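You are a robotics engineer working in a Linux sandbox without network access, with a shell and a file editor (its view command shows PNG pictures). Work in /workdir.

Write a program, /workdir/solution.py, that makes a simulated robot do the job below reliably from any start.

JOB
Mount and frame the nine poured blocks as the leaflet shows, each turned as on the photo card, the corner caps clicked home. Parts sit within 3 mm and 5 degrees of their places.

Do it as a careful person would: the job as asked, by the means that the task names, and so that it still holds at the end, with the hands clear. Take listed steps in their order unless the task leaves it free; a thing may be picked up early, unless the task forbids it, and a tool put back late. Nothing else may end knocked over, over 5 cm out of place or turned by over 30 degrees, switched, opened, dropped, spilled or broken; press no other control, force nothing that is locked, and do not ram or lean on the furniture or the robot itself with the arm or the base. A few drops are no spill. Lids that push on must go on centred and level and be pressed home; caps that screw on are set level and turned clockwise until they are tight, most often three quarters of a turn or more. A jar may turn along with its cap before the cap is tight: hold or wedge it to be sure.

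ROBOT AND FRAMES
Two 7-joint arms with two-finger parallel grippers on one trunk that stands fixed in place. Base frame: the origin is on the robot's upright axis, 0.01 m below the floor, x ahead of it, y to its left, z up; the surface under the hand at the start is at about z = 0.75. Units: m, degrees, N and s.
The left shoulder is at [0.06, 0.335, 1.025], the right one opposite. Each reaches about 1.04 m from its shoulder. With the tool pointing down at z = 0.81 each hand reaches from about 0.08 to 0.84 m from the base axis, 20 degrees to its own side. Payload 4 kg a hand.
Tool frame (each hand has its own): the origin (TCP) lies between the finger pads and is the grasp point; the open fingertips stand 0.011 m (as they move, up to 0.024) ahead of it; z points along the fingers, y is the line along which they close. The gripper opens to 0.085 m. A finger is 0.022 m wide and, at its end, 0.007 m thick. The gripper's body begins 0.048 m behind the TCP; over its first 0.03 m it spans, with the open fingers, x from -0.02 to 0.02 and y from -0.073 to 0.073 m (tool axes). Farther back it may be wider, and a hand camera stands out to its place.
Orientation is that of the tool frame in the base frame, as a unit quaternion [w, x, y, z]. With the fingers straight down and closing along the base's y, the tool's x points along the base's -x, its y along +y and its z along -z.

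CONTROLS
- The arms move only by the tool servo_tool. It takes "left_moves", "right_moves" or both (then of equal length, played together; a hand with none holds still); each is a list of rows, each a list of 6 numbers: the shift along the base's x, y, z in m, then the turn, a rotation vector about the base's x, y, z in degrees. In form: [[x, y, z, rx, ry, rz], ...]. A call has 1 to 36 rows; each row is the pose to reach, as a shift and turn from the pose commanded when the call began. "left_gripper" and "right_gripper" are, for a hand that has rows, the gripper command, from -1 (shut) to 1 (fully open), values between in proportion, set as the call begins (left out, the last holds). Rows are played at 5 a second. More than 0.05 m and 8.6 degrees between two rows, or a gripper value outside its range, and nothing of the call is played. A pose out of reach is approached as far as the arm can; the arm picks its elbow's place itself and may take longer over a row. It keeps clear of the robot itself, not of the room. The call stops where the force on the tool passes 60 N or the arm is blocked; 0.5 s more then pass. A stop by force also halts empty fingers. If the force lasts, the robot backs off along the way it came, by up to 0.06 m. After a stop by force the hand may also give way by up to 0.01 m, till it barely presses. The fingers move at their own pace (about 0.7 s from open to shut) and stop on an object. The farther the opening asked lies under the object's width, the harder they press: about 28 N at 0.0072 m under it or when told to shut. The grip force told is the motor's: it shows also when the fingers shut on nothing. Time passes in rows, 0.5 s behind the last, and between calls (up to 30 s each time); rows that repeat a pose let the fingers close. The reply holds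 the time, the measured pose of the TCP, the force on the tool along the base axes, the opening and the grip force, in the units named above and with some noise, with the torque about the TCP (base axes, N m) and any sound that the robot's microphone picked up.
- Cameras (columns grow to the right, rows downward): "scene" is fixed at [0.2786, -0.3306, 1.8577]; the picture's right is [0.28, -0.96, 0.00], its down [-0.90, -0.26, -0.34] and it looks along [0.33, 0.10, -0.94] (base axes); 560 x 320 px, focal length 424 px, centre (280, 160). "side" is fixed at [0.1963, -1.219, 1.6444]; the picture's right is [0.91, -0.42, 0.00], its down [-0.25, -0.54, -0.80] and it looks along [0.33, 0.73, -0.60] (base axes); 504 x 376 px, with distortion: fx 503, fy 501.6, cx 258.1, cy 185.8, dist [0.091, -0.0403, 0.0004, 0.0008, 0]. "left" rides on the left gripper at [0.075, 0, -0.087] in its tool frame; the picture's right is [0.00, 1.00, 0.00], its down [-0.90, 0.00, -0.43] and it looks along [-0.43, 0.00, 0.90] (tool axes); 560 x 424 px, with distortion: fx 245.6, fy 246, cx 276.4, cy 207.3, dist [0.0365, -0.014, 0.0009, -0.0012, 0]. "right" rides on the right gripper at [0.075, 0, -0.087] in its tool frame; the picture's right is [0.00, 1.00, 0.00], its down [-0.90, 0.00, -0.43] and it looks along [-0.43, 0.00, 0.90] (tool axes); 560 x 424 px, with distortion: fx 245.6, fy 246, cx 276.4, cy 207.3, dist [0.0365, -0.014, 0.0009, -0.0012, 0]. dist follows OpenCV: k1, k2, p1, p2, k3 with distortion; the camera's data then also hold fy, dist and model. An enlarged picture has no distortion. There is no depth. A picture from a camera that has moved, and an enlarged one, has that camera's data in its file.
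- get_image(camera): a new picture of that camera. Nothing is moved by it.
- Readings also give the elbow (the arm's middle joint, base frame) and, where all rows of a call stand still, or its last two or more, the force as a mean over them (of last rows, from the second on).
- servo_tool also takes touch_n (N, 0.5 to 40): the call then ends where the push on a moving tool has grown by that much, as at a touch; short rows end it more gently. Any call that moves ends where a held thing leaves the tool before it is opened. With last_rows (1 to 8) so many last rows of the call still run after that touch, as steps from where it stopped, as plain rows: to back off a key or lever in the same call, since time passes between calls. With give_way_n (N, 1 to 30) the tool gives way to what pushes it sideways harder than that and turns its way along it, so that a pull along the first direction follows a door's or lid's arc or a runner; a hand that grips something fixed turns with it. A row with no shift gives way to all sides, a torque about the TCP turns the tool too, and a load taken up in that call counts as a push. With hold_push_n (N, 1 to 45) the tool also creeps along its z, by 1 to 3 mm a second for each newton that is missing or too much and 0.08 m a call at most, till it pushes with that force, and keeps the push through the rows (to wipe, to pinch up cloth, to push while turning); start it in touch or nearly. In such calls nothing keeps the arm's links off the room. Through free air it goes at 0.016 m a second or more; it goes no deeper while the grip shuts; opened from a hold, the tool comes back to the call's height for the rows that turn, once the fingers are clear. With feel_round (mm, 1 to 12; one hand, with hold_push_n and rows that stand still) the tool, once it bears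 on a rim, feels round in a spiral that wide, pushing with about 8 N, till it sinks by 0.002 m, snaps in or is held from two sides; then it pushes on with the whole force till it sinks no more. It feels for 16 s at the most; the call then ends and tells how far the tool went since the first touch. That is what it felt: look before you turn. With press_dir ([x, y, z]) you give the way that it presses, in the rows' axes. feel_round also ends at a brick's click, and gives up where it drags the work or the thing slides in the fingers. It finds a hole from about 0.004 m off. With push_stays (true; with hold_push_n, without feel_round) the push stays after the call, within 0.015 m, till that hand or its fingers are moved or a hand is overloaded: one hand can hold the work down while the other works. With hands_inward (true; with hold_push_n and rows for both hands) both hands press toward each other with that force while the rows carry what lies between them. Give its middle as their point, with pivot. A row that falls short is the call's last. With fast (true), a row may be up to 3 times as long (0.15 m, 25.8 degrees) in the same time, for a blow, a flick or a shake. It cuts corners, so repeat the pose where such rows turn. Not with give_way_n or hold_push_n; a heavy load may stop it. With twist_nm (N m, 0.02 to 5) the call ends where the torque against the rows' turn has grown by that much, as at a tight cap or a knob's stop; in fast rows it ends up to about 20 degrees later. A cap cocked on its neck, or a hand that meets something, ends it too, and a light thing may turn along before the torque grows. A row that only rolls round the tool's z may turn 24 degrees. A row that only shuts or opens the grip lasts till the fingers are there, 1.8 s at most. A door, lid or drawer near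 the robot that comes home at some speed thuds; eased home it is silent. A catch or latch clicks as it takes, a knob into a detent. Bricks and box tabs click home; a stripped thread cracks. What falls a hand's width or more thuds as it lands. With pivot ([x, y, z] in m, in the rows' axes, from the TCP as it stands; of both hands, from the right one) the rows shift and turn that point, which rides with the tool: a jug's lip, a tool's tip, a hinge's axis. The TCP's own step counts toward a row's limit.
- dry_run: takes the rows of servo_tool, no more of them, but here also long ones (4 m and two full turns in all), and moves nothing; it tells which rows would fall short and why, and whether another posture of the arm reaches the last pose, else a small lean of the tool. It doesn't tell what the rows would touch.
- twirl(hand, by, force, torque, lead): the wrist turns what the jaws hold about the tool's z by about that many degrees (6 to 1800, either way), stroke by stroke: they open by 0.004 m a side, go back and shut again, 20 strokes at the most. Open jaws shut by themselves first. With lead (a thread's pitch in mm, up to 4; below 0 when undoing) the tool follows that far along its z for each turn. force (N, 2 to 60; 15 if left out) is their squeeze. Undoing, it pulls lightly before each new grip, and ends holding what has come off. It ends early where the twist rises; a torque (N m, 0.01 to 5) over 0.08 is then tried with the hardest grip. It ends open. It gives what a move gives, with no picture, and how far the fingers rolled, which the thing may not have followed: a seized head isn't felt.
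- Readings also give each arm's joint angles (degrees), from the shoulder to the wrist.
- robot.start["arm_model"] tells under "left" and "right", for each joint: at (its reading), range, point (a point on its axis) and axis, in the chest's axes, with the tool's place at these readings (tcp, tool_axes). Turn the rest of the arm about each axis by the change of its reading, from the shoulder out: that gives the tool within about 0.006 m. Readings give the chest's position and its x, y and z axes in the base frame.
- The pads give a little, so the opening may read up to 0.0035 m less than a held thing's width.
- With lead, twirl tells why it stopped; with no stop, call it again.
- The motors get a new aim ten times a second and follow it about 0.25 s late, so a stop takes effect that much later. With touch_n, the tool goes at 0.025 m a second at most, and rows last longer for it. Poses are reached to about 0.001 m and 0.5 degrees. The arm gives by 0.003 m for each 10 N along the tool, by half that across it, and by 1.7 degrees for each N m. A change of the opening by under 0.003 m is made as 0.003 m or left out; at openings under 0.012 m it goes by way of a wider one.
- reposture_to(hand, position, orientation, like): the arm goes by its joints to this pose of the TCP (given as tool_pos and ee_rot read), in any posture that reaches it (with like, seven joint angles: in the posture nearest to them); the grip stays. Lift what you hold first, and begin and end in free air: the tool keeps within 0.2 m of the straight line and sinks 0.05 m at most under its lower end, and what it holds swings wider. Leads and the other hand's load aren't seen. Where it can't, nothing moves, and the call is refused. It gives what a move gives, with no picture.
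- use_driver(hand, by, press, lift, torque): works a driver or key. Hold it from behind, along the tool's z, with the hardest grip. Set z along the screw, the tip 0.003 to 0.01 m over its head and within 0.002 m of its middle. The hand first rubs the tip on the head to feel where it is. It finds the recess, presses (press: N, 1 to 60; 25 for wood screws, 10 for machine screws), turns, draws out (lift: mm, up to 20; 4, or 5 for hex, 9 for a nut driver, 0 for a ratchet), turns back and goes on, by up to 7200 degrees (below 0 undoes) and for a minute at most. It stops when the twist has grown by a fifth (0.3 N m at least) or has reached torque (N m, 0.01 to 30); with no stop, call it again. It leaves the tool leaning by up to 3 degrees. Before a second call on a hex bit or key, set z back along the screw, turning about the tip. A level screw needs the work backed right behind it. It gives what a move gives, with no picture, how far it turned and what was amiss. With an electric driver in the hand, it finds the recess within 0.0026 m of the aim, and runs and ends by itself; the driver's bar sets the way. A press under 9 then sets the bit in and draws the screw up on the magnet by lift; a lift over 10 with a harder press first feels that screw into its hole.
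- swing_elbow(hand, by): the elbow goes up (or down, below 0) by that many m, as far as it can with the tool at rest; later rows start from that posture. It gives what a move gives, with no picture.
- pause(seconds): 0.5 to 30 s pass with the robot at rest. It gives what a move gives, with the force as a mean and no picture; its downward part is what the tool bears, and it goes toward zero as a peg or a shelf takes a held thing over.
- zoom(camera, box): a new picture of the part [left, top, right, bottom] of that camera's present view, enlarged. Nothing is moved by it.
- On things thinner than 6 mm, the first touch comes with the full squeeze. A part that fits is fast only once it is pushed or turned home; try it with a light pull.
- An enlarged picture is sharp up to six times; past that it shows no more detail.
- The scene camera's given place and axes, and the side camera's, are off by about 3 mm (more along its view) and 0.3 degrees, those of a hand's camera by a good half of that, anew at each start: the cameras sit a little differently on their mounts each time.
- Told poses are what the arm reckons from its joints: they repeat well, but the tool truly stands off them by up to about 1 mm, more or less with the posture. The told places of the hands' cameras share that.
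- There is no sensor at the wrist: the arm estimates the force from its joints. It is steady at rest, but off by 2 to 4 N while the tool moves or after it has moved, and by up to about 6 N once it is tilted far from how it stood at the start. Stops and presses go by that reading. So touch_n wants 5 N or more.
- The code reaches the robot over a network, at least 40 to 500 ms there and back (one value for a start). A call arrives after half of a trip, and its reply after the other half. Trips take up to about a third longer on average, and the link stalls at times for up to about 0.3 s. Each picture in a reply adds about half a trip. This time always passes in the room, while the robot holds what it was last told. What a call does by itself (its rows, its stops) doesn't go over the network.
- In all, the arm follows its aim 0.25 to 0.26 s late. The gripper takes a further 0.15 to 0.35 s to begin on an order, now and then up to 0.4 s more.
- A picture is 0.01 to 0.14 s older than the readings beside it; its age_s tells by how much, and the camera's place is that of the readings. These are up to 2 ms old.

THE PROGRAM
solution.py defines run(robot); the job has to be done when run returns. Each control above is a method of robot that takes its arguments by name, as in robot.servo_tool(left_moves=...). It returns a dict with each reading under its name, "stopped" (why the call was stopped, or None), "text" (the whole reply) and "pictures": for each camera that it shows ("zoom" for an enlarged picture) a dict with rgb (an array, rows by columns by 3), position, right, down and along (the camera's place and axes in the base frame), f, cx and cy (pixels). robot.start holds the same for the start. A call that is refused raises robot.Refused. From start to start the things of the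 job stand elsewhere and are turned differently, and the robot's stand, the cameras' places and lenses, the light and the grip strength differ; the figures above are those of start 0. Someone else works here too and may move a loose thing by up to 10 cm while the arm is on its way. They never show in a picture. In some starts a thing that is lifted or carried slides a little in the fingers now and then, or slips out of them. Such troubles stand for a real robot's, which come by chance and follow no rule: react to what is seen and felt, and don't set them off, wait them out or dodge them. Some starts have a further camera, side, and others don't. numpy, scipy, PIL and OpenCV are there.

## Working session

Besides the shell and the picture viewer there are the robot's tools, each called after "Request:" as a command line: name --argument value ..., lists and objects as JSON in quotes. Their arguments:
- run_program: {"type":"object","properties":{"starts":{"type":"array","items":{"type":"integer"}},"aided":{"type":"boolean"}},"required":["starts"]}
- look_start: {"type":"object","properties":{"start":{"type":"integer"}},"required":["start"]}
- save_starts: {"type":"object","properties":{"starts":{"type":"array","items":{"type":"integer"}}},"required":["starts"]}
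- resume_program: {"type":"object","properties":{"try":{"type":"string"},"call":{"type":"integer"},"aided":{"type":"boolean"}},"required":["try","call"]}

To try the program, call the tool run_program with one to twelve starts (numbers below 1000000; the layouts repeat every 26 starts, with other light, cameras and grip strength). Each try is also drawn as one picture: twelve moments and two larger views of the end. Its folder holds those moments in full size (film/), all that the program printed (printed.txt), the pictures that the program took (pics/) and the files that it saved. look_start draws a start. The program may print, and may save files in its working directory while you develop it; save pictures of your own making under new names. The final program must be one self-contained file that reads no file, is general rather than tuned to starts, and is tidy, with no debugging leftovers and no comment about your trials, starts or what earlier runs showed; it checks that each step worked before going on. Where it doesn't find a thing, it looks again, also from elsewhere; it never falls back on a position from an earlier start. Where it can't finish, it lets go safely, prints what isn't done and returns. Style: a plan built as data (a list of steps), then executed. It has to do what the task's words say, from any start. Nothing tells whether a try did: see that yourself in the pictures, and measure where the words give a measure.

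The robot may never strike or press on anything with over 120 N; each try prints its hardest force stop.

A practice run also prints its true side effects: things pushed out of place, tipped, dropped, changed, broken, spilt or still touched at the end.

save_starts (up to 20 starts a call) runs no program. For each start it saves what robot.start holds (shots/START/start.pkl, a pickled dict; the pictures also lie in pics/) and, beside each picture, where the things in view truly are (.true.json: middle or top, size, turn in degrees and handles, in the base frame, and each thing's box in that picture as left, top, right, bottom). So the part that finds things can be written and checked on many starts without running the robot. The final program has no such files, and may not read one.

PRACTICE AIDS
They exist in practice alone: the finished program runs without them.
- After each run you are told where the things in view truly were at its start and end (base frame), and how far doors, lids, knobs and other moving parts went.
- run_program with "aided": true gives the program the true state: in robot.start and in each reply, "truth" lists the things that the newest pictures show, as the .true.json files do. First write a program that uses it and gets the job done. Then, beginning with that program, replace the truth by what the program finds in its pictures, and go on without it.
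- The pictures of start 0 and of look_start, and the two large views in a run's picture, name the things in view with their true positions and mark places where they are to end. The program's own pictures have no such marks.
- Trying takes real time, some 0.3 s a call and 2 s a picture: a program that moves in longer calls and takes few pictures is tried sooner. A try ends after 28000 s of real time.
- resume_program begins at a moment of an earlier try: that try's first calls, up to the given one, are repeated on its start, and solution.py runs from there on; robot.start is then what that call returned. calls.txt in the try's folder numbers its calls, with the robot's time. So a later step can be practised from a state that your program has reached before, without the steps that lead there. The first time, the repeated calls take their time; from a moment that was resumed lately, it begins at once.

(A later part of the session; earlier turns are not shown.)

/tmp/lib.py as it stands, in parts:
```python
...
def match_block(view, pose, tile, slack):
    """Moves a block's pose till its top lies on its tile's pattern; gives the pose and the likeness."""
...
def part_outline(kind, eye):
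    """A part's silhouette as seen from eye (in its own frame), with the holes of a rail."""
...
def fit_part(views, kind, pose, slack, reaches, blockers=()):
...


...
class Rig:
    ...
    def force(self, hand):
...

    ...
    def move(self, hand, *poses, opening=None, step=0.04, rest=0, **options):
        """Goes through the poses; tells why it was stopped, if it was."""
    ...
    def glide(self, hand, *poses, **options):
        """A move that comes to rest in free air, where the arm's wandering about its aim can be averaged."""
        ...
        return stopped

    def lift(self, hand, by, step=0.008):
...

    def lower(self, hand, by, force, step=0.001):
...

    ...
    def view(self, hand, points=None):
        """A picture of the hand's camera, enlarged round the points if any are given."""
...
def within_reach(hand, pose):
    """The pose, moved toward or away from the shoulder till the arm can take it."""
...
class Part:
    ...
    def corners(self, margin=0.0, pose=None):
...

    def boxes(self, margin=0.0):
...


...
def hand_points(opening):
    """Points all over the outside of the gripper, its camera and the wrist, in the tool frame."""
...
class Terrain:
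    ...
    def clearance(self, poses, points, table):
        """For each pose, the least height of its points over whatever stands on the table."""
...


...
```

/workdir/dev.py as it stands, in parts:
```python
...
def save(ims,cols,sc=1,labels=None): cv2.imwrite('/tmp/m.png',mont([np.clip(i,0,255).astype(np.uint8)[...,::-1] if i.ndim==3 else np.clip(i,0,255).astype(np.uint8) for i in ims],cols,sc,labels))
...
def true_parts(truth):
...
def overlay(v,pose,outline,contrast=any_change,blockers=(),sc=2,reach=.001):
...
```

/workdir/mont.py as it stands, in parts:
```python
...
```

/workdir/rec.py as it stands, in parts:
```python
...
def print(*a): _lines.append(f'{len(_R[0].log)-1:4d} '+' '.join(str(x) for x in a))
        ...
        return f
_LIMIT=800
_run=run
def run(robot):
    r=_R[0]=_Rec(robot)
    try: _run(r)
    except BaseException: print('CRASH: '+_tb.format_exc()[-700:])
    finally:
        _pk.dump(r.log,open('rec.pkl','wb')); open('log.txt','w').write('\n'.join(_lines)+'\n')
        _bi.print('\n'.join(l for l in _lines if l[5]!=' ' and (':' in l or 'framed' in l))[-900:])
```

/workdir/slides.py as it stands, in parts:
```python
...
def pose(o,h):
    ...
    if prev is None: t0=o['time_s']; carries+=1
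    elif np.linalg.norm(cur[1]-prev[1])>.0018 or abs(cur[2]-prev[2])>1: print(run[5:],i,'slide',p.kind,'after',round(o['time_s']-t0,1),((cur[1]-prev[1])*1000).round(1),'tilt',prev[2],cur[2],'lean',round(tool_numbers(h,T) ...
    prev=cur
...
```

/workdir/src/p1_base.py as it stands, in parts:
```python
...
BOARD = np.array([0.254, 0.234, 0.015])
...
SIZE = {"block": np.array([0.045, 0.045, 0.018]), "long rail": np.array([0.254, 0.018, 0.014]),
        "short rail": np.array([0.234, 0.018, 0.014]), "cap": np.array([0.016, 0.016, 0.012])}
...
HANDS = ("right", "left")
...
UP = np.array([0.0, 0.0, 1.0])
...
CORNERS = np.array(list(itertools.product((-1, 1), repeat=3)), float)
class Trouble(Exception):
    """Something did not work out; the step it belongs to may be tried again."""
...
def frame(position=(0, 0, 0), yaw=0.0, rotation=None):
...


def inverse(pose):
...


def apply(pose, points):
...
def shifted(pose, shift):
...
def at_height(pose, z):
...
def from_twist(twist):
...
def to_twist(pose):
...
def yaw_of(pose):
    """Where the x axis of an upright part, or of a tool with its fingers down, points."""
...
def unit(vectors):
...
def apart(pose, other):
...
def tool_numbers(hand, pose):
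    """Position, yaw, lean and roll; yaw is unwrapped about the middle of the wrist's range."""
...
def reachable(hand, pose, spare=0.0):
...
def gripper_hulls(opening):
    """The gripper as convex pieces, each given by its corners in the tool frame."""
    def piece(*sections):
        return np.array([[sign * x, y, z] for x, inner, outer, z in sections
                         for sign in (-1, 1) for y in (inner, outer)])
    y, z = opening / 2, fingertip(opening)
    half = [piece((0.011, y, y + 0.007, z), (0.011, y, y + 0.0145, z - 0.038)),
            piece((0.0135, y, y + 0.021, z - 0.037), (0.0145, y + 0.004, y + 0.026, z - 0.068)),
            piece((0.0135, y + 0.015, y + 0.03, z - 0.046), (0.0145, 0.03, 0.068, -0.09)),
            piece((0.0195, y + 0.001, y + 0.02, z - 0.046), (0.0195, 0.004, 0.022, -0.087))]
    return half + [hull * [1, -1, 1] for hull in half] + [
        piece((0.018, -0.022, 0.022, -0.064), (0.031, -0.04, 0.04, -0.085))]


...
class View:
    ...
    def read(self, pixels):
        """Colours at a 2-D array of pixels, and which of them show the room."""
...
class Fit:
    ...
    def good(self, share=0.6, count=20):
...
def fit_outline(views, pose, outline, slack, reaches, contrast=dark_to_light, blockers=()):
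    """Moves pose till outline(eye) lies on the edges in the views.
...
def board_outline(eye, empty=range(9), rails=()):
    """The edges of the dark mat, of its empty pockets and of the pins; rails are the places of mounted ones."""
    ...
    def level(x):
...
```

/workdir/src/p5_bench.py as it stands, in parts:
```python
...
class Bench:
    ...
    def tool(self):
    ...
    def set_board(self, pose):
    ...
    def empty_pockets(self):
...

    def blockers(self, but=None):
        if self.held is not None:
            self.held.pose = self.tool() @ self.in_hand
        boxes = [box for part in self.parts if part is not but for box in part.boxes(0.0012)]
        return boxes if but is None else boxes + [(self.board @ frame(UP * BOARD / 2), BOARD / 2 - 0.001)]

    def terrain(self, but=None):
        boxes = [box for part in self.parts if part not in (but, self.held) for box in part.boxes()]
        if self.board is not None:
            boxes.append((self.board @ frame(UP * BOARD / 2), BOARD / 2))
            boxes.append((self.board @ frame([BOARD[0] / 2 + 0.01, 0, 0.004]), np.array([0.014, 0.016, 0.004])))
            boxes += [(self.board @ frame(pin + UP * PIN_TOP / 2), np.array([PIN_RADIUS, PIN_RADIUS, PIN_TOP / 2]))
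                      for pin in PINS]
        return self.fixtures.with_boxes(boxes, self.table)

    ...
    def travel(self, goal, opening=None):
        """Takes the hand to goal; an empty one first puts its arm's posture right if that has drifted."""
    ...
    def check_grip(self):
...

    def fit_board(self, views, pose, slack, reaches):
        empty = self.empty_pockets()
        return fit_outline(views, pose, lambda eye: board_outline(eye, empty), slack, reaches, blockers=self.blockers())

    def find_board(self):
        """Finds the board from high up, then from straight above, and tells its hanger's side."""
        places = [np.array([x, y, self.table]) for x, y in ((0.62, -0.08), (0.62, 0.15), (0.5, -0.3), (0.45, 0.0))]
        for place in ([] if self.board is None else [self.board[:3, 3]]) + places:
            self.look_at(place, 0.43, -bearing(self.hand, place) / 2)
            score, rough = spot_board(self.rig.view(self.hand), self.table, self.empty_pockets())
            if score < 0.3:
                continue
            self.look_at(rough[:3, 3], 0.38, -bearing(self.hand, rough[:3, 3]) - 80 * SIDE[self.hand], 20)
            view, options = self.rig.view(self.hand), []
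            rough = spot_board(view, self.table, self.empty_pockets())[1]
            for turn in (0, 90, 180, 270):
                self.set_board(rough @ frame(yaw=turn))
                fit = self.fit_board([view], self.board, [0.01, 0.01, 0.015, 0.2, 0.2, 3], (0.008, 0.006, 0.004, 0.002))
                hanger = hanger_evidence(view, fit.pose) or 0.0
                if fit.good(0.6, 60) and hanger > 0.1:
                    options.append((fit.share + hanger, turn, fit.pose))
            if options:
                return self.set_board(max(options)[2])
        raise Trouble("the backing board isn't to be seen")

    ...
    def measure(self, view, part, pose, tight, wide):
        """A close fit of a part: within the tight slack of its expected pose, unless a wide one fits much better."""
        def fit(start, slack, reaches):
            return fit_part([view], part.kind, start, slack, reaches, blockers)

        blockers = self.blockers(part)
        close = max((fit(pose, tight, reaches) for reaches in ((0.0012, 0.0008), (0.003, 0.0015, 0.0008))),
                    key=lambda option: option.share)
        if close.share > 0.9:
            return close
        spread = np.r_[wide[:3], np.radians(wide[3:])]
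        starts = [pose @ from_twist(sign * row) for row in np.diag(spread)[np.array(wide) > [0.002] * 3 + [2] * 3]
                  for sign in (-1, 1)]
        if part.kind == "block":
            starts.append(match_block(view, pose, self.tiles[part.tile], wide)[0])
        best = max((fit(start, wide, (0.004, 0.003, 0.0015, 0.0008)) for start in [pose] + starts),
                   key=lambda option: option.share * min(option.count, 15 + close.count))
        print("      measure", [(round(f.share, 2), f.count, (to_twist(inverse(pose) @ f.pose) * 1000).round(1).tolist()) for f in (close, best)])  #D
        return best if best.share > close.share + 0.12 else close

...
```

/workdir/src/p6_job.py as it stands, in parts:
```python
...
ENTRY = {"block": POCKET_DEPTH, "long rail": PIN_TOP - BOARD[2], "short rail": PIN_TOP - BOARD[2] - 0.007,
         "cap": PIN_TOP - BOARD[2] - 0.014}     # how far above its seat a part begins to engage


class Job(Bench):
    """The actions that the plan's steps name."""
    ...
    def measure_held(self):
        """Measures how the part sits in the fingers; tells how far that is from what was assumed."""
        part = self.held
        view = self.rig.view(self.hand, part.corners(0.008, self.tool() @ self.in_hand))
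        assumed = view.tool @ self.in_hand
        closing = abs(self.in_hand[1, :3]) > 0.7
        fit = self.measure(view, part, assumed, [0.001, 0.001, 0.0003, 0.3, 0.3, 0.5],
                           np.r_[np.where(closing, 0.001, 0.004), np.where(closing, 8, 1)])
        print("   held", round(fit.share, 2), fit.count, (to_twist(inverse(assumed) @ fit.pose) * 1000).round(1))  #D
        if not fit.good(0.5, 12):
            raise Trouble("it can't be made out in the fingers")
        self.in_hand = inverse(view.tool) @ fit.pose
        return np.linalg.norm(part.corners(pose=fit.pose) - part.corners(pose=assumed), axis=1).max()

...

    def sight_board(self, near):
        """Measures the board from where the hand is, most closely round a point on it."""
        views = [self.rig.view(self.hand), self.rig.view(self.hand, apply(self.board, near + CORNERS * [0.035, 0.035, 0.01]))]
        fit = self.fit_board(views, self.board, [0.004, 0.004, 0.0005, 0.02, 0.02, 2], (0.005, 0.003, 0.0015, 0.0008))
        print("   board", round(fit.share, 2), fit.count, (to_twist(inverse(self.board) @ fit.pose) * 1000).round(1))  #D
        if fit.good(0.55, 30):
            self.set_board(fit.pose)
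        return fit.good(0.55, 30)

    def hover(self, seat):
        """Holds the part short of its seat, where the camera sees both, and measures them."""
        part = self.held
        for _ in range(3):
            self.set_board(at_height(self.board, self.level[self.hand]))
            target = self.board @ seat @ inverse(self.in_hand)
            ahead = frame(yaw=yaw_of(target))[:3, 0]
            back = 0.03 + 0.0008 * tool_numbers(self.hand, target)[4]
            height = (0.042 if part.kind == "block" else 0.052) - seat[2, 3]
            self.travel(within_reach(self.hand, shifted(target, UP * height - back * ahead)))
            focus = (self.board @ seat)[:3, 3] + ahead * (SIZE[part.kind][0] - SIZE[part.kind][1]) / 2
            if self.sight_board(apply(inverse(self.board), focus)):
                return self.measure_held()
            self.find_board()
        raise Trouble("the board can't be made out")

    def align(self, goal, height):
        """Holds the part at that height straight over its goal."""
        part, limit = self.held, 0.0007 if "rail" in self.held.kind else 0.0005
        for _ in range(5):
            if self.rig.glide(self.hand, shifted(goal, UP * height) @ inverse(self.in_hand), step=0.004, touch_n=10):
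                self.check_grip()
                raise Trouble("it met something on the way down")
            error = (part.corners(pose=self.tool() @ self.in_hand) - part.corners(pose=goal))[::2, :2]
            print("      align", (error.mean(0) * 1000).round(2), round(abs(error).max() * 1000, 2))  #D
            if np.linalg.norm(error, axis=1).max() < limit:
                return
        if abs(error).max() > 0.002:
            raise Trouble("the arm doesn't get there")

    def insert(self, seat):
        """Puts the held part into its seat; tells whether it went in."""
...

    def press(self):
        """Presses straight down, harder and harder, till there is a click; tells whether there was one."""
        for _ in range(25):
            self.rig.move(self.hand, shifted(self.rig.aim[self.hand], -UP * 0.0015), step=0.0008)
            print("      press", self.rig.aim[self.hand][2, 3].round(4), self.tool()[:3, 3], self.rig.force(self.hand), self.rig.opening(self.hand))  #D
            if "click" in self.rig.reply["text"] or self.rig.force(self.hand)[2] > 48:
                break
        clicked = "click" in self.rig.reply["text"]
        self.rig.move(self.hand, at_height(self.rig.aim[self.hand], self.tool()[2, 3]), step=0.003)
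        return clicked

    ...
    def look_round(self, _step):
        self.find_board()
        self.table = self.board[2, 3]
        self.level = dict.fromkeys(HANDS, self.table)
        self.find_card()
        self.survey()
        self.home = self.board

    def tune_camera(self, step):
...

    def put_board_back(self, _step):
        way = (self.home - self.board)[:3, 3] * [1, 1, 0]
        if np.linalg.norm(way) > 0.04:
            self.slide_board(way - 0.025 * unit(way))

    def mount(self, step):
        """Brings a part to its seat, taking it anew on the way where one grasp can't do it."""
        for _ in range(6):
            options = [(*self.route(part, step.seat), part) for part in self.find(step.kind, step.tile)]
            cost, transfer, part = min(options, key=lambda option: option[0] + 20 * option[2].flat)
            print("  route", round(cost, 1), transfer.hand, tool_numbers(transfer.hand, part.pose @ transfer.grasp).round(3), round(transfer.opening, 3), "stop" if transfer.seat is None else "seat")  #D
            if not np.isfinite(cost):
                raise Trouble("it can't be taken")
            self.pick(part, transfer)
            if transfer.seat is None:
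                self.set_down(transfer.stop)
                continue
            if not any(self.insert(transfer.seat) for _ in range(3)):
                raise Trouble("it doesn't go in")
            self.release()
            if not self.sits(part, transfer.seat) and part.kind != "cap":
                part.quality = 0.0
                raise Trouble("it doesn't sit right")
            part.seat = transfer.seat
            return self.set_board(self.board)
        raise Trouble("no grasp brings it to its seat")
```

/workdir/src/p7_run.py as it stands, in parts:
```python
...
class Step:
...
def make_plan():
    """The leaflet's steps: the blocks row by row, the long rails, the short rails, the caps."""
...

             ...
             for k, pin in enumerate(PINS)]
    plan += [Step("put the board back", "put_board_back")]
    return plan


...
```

View /tmp/m.png

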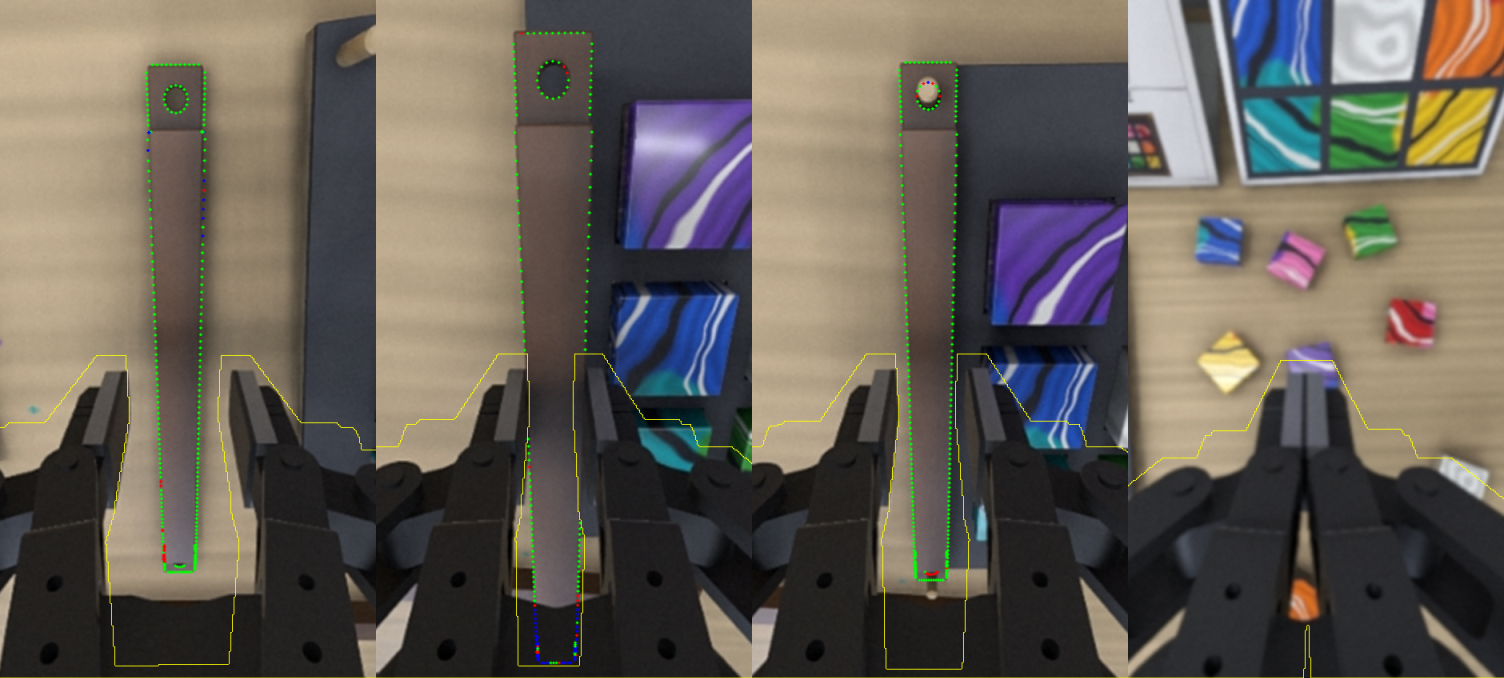

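```bash
cd /workdir && python3 - <<'E'
p='src/p1_base.py'; s=open(p).read()
s=s.replace("piece((0.018, -0.022, 0.022, -0.064),","piece((0.02, -0.022, 0.022, -0.055),")
open(p,'w').write(s)

p='src/p5_bench.py'; s=open(p).read()
a=s.index('    def fit_board('); b=s.index('    def find_board(')
s=s[:a]+'''    def fit_board(self, views, pose, slack, reaches, by_rails=True):
        """Mounted rails hide the board's edges, but stand for them only within the play of their holes."""
        mounted = [part for part in self.parts if part.seat is not None and "rail" in part.kind and by_rails]
        empty, rails = self.empty_pockets(), [part.seat[:3, 3] for part in mounted]
        blockers = self.blockers(*mounted) + [(pose @ inverse(self.board) @ box, half)
                                              for part in mounted for box, half in part.boxes(-0.001)]
        return fit_outline(views, pose, lambda eye: board_outline(eye, empty, rails), slack, reaches, blockers=blockers)

'''+s[b:]
a=s.index('    def blockers('); b=s.index('    def terrain(')
s=s[:a]+'''    def blockers(self, *but):
        if self.held is not None:
            self.held.pose = self.tool() @ self.in_hand
        return [box for part in self.parts if part not in but and part.quality for box in part.boxes(0.0012)]

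'''+s[b:]
a=s.index('        blockers = self.blockers(part)\n'); b=s.index('        print("      measure"')
s=s[:a]+'''        blockers = self.blockers(part) + [(self.board @ frame(UP * BOARD / 2), BOARD / 2 - 0.001)]
        close = max((fit(pose, tight, reaches) for reaches in ((0.0012, 0.0008), (0.003, 0.0015, 0.0008))),
                    key=lambda option: option.share)
        if close.share > 0.9:
            return close
        spread = np.r_[wide[:3], np.radians(wide[3:])]
        starts = [pose @ from_twist(sign * row) for row in np.diag(spread)[np.array(wide) > [0.002] * 3 + [2] * 3]
                  for sign in (-1, 1)] + [pose, shifted(pose, -2 * UP * wide[2])]
        if part.kind == "block":
            starts.append(match_block(view, pose, self.tiles[part.tile], wide)[0])
        best = max((fit(start, wide, (0.003, 0.002, 0.0012, 0.0008)) for start in starts),
                   key=lambda option: option.share * min(option.count, 15 + close.count))
'''+s[b:]
s=s.replace("return best if best.share > close.share + 0.12 else close","return best if best.share > close.share + 0.08 else close")
open(p,'w').write(s)

p='src/p6_job.py'; s=open(p).read()
s=s.replace('''np.r_[np.where(closing, 0.001, 0.004), np.where(closing, 8, 1)])''','''np.r_[0.0015, 0.0015, 0.004, np.where(closing, 4, 1)])''')
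s=s.replace("closing = abs(self.in_hand[1, :3]) > 0.7","closing = abs(self.in_hand[1, :3]) > 0.4")
a=s.index('    def sight_board('); b=s.index('    def press(')
s=s[:a]+'''    def sight_board(self, near):
        """Measures the board from where the hand is, most closely round a point of it."""
        views = [self.rig.view(self.hand), self.rig.view(self.hand, apply(self.board, near + CORNERS * [0.03, 0.03, 0.01]))]
        fit = self.fit_board(views, self.board, [0.004, 0.004, 0.0005, 0.02, 0.02, 2], (0.005, 0.003, 0.0015, 0.0008))
        print("   board", round(fit.share, 2), fit.count, (to_twist(inverse(self.board) @ fit.pose) * 1000).round(1))  #D
        if not fit.good(0.45, 30):
            return False
        self.set_board(fit.pose)
        exact = self.fit_board(views, self.board, [0.0006, 0.0006, 0.0003, 0.02, 0.02, 0.2], (0.001, 0.0006), False)
        print("   exact", round(exact.share, 2), exact.count, (to_twist(inverse(self.board) @ exact.pose) * 1000).round(1))  #D
        self.set_board(exact.pose)
        return True

    def hover(self, seat):
        """Holds the part beside its seat, where the camera sees both, and measures them."""
        part, hand = self.held, self.hand
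        for _ in range(3):
            self.set_board(at_height(self.board, self.level[hand]))
            target = shifted(self.board @ seat @ inverse(self.in_hand), UP * (HOVER[part.kind] - seat[2, 3]))
            ahead = frame(yaw=yaw_of(target))[:3, 0]
            aside = -ahead * (0.03 + 0.0008 * tool_numbers(hand, target)[4])
            if "rail" in part.kind:
                aside = 0.026 * unit(self.board[:3, :2] @ seat[:2, 3])
                aside = aside if reachable(hand, shifted(target, aside), -0.006) else -aside
            self.travel(within_reach(hand, shifted(target, aside)))
            focus = (self.board @ seat)[:3, 3] + ahead * (SIZE[part.kind][0] - SIZE[part.kind][1]) / 2
            if self.sight_board(apply(inverse(self.board), focus)):
                return self.measure_held()
            self.find_board()
        raise Trouble("the board can't be made out")

    def align(self, goal, height):
        """Holds the part at that height straight over its goal; tells whether it got there untouched."""
        part, limit = self.held, 0.0008 if "rail" in self.held.kind else 0.0006
        for _ in range(4):
            stopped = self.rig.glide(self.hand, shifted(goal, UP * height) @ inverse(self.in_hand), step=0.005, touch_n=8)
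            self.check_grip()
            error = (part.corners(pose=self.tool() @ self.in_hand) - part.corners(pose=goal))[::2, :2]
            print("      align", (error.mean(0) * 1000).round(2), round(abs(error).max() * 1000, 2), stopped)  #D
            if stopped or np.linalg.norm(error, axis=1).max() < limit:
                break
        return not stopped and abs(error).max() < 0.002

    def height_over(self, goal):
        return (self.tool() @ self.in_hand - goal)[2, 3]

    def insert(self, seat):
        """Puts the held part into its seat; tells whether it went in."""
        part, hand = self.held, self.hand
        self.hover(seat)
        goal = self.board @ seat
        target = goal @ inverse(self.in_hand)
        room = self.terrain().clearance(target, hand_points(SIZE[part.kind][1] + 0.003), self.table)
        if not reachable(hand, target, -0.006) or room < -0.001:
            raise Trouble("it sits badly in the fingers")
        self.rig.move(hand, shifted(target, UP * (HOVER[part.kind] - seat[2, 3])), step=0.012)
        self.check_grip()
        if self.engage(goal):
            self.rig.lower(hand, self.height_over(goal) + 0.005, 7)
            self.check_grip()
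            print("   down", round(self.height_over(goal) * 1000, 1), self.rig.force(hand))  #D
            if part.kind == "cap" and self.height_over(goal) < ENTRY["cap"] - 0.0015:
                self.press()
                self.rig.view(hand, part.corners(0.02, goal))  #D
                return True
            if self.height_over(goal) > 0.0014:
                self.measure_held()
            if self.height_over(goal) < 0.0014:
                return True
        self.rig.lift(hand, ENTRY[part.kind] + 0.012, 0.004)
        self.check_grip()
        return False

    def engage(self, goal):
        """Lines the held part up over its goal, and a rail on its pins; tells whether that worked."""
        rail = "rail" in self.held.kind
        for _ in range(3):
            if not self.align(goal, ENTRY[self.held.kind] + (0.004 if rail else 0.0025)):
                return False
            if self.measure_held() < (0.0015 if rail else 0.0008):
                break
        if rail:
            stopped = self.rig.lower(self.hand, 0.01, 7)
            self.check_grip()
            return self.measure_held() < 0.003 and not stopped
        return True

'''+s[b:]
s=s.replace('''begins to engage
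''','''begins to engage
HOVER = {"block": 0.042, "long rail": 0.052, "short rail": 0.052, "cap": 0.052}    # over the table
''')
a=s.index('    def put_board_back('); b=s.index('    def mount(')
s=s[:a]+s[b:]
s=s.replace("        self.home = self.board\n","")
s=s.replace('''        for _ in range(6):
            options''','''        if any(part.seat is not None and apart(part.seat, step.seat) < 0.001 for part in self.parts):
            return None
        for _ in range(6):
            options''')
open(p,'w').write(s)
p='src/p7_run.py'; s=open(p).read()
s=s.replace('''    plan += [Step("put the board back", "put_board_back")]\n''','')
open(p,'w').write(s)

p='rec.py'; s=open(p).read()
s=s.replace("_run=run\n",'''_run=run
_ready=Job.get_ready
def _seed(self,step):
    T=self.rig.robot.start.get('truth') or []
    B=[t for t in T if 'board' in t['name']]
    if B and self.rig.robot.start['time_s']>1:
        b=frame(B[0]['centre'],B[0]['yaw']+90)@frame([-0.0115,0,-0.018])
        for st in make_plan():
            for t in T:
                if st.kind and st.kind.split()[-1] in t['name'] and np.linalg.norm(apply(b@st.seat,UP*SIZE[st.kind]/2)-t['centre'])<.005:
                    self.parts.append(Part(st.kind,b@st.seat,st.tile,1.0,seat=st.seat))
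        for h in HANDS:
            if self.rig.pose(h)[2,3]<1: self.rig.lift(h,.15,.03)
    _ready(self,step)
Job.get_ready=_seed
''')
s=s.replace("_LIMIT=800","_LIMIT=700")
open(p,'w').write(s)
E
sed -i "s/ or abs(cur\[2\]-prev\[2\])>1:/:/; s/>.0018/>.0025/" slides.py; ./build.sh; grep -n "" runs/010_start9/calls.txt | sed -n 229,235p | cut -c1-150
```

```text
229:229 479.8 s servo_tool
230:230 481.7 s servo_tool
231:231 484.1 s servo_tool
232:232 484.3 s zoom
233:233 489.6 s servo_tool
234:234 492.9 s servo_tool
235:235 499.3 s reposture_to
```

Request:
resume_program --try "010_start9" --call 231 --aided true

```text
start 9: the program ran to its end; ended at 794 s after 150 calls; force stops 0; side effects: none; picture: runs/011_start9/film.png
truly, at the start (base frame, m): backing board middle [0.659, -0.142, 0.755], turned -92.0 degrees; purple poured block middle [0.425, -0.317, 0.746], turned 170.0 degrees; pink poured block middle [0.665, -0.38, 0.746], turned -140.0 degrees; red poured block middle [0.584, -0.307, 0.746], turned -70.0 degrees; blue poured block middle [0.685, -0.615, 0.746], turned 122.0 degrees; white poured block middle [0.57, -0.583, 0.746], turned 39.0 degrees; orange poured block middle [0.506, -0.404, 0.746], turned 123.0 degrees; teal poured block middle [0.664, -0.303, 0.746], turned -155.0 degrees; green poured block middle [0.69, -0.506, 0.746], turned -46.0 degrees; yellow poured block middle [0.781, -0.363, 0.746], turned -2.0 degrees; long frame rail middle [0.659, 0.0, 0.744], turned -3.0 degrees; short frame rail middle [0.638, 0.047, 0.744], turned -7.0 degrees; long frame rail middle [0.66, 0.116, 0.744], turned -1.0 degrees; short frame rail middle [0.613, 0.202, 0.744], turned -176.0 degrees; corner cap middle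 [0.908, 0.243, 0.743], turned -85.0 degrees; corner cap middle [0.68, 0.339, 0.743], turned -32.0 degrees
truly, at the end (base frame, m): backing board middle [0.66, -0.143, 0.755], turned -92.0 degrees; purple poured block middle [0.713, -0.082, 0.757], turned -92.0 degrees; pink poured block middle [0.71, -0.144, 0.757], turned -92.0 degrees; red poured block middle [0.708, -0.206, 0.757], turned -92.0 degrees; blue poured block middle [0.651, -0.081, 0.757], turned -92.0 degrees; white poured block middle [0.649, -0.142, 0.757], turned -92.0 degrees; orange poured block middle [0.646, -0.204, 0.757], turned -92.0 degrees; teal poured block middle [0.588, -0.077, 0.757], turned -92.0 degrees; green poured block middle [0.587, -0.14, 0.757], turned -93.0 degrees; yellow poured block middle [0.584, -0.202, 0.757], turned -92.0 degrees; long frame rail middle [0.659, 0.0, 0.744], turned -3.0 degrees; short frame rail middle [0.638, 0.047, 0.744], turned -7.0 degrees; long frame rail middle [0.653, -0.035, 0.759], turned -2.0 degrees; short frame rail middle [0.613, 0.202, 0.744], turned -176.0 degrees; corner cap middle [0.908, 0.243, 0.743], turned -85.0 degrees; corner cap middle [0.68, 0.339, 0.743], turned -32.0 degrees
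 108 left rail: it doesn't go in
 149 right rail: it can't be taken
 149 right rail: it can't be taken
 149 right rail: it can't be taken
 149 right rail: it can't be taken
 149 right rail: it can't be taken
 149 right rail: it can't be taken
 149 right rail: it can't be taken
 149 right rail: it can't be taken
 149 right rail: it can't be taken
 149 right rail: it can't be taken
 150 Not done: right rail; top rail; bottom rail; top left cap; top right cap; bottom left cap; bottom right cap
```

```bash
cd /workdir; awk '$1>56 && $1<150' runs/011_start9/log.txt | cut -c1-170 | grep -v "can't be taken" | uniq | head -75
```

```text
  61 bring the board within reach 635.7
  61 top left block 635.7
  61 top middle block 635.7
  61 top right block 635.7
  61 middle left block 635.7
  61 middle middle block 635.7
  61 middle right block 635.7
  61 bottom left block 635.7
  61 bottom middle block 635.7
  61 bottom right block 635.7
  61 left rail 635.7
  61   route 1.3 left [ 0.68   0.117  0.762 -1.249 10.071 -0.004] 0.034 seat
  66       measure [(0.83, 157, [-0.3, -0.9, 0.6, -0.2, -1.2, 0.6]), (0.84, 160, [-0.2, -0.9, 0.3, -0.2, -0.5, 1.1])]
  66    confirm 0.83 157 [-0.3 -0.9  0.6 -0.2 -1.2  0.6]
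  69    grip 0.0179 17.3 [-0.   0.3  0.2  3.6  4.6  3.5]
  73    board 0.94 192 [ 0.2  0.4 -0.1  0.  -0.  -3.4]
  73    exact 0.95 192 [ 0. -0. -0.  0. -0. -0.]
  74       measure [(0.75, 91, [-0.0, 0.5, -0.1, -1.2, 1.5, -6.3]), (0.98, 131, [0.8, 0.1, -6.9, 5.6, -43.9, -2.5])]
  74    held 0.98 131 [  0.8   0.1  -6.9   5.6 -43.9  -2.5]
  76       align [ 0.24 -0.04] 0.33 None
  77       measure [(0.83, 108, [0.1, -0.2, 0.1, 0.4, -2.4, 1.2]), (0.94, 119, [-0.6, 0.1, 4.4, -10.5, 17.4, -0.6])]
  77    held 0.94 119 [ -0.6   0.1   4.4 -10.5  17.4  -0.6]
  78       align [-0.02 -0.04] 0.31 None
  79    held 0.93 119 [-0.1  0.3  0.1 -1.4  0.5  0.1]
  81       measure [(0.88, 111, [-0.2, 0.0, 0.1, -0.4, 0.2, 0.7]), (0.88, 110, [-0.2, -0.0, 1.3, -4.5, 10.1, 0.7])]
  81    held 0.88 111 [-0.2  0.   0.1 -0.4  0.2  0.7]
  82    down 2.2 [-1.   0.1  1. ]
  83       measure [(0.87, 111, [0.2, -0.2, 0.1, -0.4, 0.7, 0.6]), (0.87, 109, [0.2, -0.2, 1.6, -4.2, 13.2, 0.5])]
  83    held 0.87 111 [ 0.2 -0.2  0.1 -0.4  0.7  0.6]
  87    board 0.93 193 [ 0.2 -0.1 -0.   0.  -0.  -0.6]
  87    exact 0.93 193 [ 0. -0. -0.  0. -0. -0.]
  88       measure [(0.82, 103, [0.2, 0.1, 0.0, 0.1, 0.4, -3.9]), (0.94, 128, [0.8, -0.3, -5.8, 9.7, -40.4, -0.0])]
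  88    held 0.94 128 [  0.8  -0.3  -5.8   9.7 -40.4  -0. ]
  90       align [-0.2  -0.17] 0.71 None
  91       measure [(0.82, 111, [-0.0, 0.3, 0.0, -0.4, -0.1, 0.9]), (0.96, 123, [-0.5, 0.6, 5.6, -13.1, 37.1, -1.7])]
  91    held 0.96 123 [ -0.5   0.6   5.6 -13.1  37.1  -1.7]
  92       align [-0.25 -0.06] 0.26 None
  93    held 0.94 117 [-0.2 -0.3  0.1 -1.  -0.3  1.6]
  95       measure [(0.89, 112, [-0.0, 0.3, 0.1, -0.9, 0.5, 0.5]), (0.9, 114, [-0.1, 0.2, 1.4, -6.8, 11.2, 0.5])]
  95    held 0.89 112 [-0.   0.3  0.1 -0.9  0.5  0.5]
  96    down 6.0 [-2.  -0.1  1.3]
  97    held 0.93 115 [-1.2  0.3 -0.3 -1.2  7.6 -1.4]
 101    board 0.95 192 [-0.3  0.3  0.2  0.  -0.  -0.3]
 101    exact 0.95 192 [-0.  -0.   0.   0.  -0.   0.1]
 102       measure [(0.82, 102, [-0.1, 0.6, -0.1, -2.0, 3.7, -4.7]), (0.95, 134, [1.6, -0.2, -11.7, 3.1, -63.1, 1.2])]
 102    held 0.95 134 [  1.6  -0.2 -11.7   3.1 -63.1   1.2]
 104       align [-0.14 -0.02] 0.21 None
 105    held 0.91 131 [ 0.4 -0.2  0.2 -0.1 -0.7  0.9]
 107       measure [(0.87, 124, [-0.1, -0.2, 0.1, 0.2, -0.7, 0.9]), (0.95, 128, [-0.7, -0.1, 5.1, -12.0, 27.1, -0.5])]
 107    held 0.95 128 [ -0.7  -0.1   5.1 -12.   27.1  -0.5]
 108 left rail: it doesn't go in
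 110    held 0.97 131 [-0.5 -0.4  0.3  0.9 -2.4  1.5]
 114 left rail 732.1
 114   route 1.2 left [ 0.62   0.125  0.765 -0.134 10.     0.   ] 0.034 seat
 116       measure [(0.82, 156, [1.2, -0.2, 0.6, -0.3, -1.2, 0.0]), (0.84, 161, [1.3, -0.1, 0.3, -0.2, -0.4, 0.3])]
 116    confirm 0.82 156 [ 1.2 -0.2  0.6 -0.3 -1.2  0. ]
 119    grip 0.0179 20.7 [-0.3 -0.3  0.2 -4.5 -4.5 -0.1]
 123    board 0.91 181 [ 0.1  0.2 -0.1  0.  -0.  -0.9]
 123    exact 0.91 181 [ 0. -0. -0.  0. -0. -0.]
 124       measure [(0.78, 95, [0.1, -0.2, -0.1, 1.2, 0.8, 1.6]), (0.94, 122, [0.9, 0.3, -8.8, 4.1, -66.1, -2.3])]
 124    held 0.94 122 [  0.9   0.3  -8.8   4.1 -66.1  -2.3]
 126       align [-0.   -0.15] 0.18 None
 127       measure [(0.81, 108, [0.3, -0.3, 0.1, 0.3, -3.0, 1.9]), (0.94, 119, [-0.5, 0.0, 6.0, -14.3, 26.8, -1.1])]
 127    held 0.94 119 [ -0.5   0.    6.  -14.3  26.8  -1.1]
 128       align [-0.18 -0.42] 0.67 None
 129    held 0.94 119 [-0.1  0.1  0.  -1.4  2.2  1.3]
 131       measure [(0.87, 110, [-0.0, -0.3, 0.1, -0.9, 2.2, -0.0]), (0.86, 108, [0.0, -0.3, 2.1, -7.5, 22.3, 0.0])]
 131    held 0.87 110 [-0.  -0.3  0.1 -0.9  2.2 -0. ]
 132    down 1.8 [-1.8 -0.8  2.1]
 133       measure [(0.87, 109, [-0.1, 0.1, 0.1, -0.6, 0.2, -0.1]), (0.91, 109, [-0.3, 0.1, 3.2, -8.9, 22.2, -0.6])]
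 133    held 0.87 109 [-0.1  0.1  0.1 -0.6  0.2 -0.1]
 137    board 0.93 187 [ 0.1 -0.4 -0.   0.  -0.   0.4]
 137    exact 0.93 186 [ 0. -0. -0.  0. -0.  0.]
 138       measure [(0.77, 96, [0.3, 0.2, -0.0, -0.2, -0.7, -1.2]), (0.86, 112, [0.8, 0.0, -5.6, 10.5, -40.3, 1.2])]
 138    held 0.86 112 [  0.8   0.   -5.6  10.5 -40.3   1.2]
```

```bash
cd /workdir && cat > t3.py <<'E'
from dev import *
V={v.call:v for v in views('runs/011_start9')}
ims=[]
for c in (74,77,88,91,102,124):
    v=V[c]; p=min([p for p in true_parts(v.truth) if p.kind=='long rail'],key=lambda p:apart(p.pose,v.tool))
    print(c,'true z under tool',(v.tool-p.pose)[2,3].round(4),'tilt',p.quality)
    for g in (1,2.2):
        v.colours=(255*(v.rgb/255.)**g).astype(np.float32)
        f=fit_part([v],p.kind,p.pose,[.004,.004,.004,1,4,3],(0.004,.002,.001,.0008))
        print('  ',g,round(f.share,2),f.count,(to_twist(inverse(p.pose)@f.pose)*1000).round(1))
    if c in(74,77,124):
        v.colours=v.rgb.astype(np.float32)
        f=fit_part([v],p.kind,p.pose,[.004,.004,.00001,.01,.01,3],(0.004,.002,.001,.0008))
        im=overlay(v,f.pose,lambda e:part_outline(p.kind,e),sc=5); ims+= [im[:1000,1230:1530],im[1000:2000,1230:1530]]
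save(ims,6)
E
python3 t3.py
```

```text
74 true z under tool 0.0805 tilt 0
   1 0.48 89 [ -0.2  -0.6  -0.1   1.6 -34.8   2.4]
   2.2 0.56 108 [ -0.5  -0.6  -0.1   2.8 -45.2   1.1]
77 true z under tool 0.0283 tilt 3
   1 0.94 117 [  0.4  -1.1  -1.2 -11.8  21.2  -5.2]
   2.2 0.93 117 [  0.5  -1.1  -1.3 -16.1  21.   -5.1]
88 true z under tool 0.0818 tilt 0
   1 0.44 95 [ 1.6 -0.4 -2.8  2.5 -1.   6.4]
   2.2 0.56 119 [ -0.2  -0.5  -1.1   6.7 -50.7   0.9]
91 true z under tool 0.0277 tilt 3
   1 0.92 118 [  0.3  -0.8  -1.9 -14.8  28.8   3.7]
   2.2 0.94 119 [  0.4  -0.8  -2.  -18.3  28.8   3.9]
102 true z under tool 0.0823 tilt 0
   1 0.51 110 [ -0.1  -0.7   0.5  -5.  -25.4   4.2]
   2.2 0.58 124 [ -0.3  -0.8   1.   -5.6 -27.6   4.2]
124 true z under tool 0.0803 tilt 0
   1 0.54 98 [ 0.9 -0.7  0.6  2.7  8.2  6.8]
   2.2 0.6 126 [  -2.7   -0.4    0.9   12.5 -135.1   -7.6]
```

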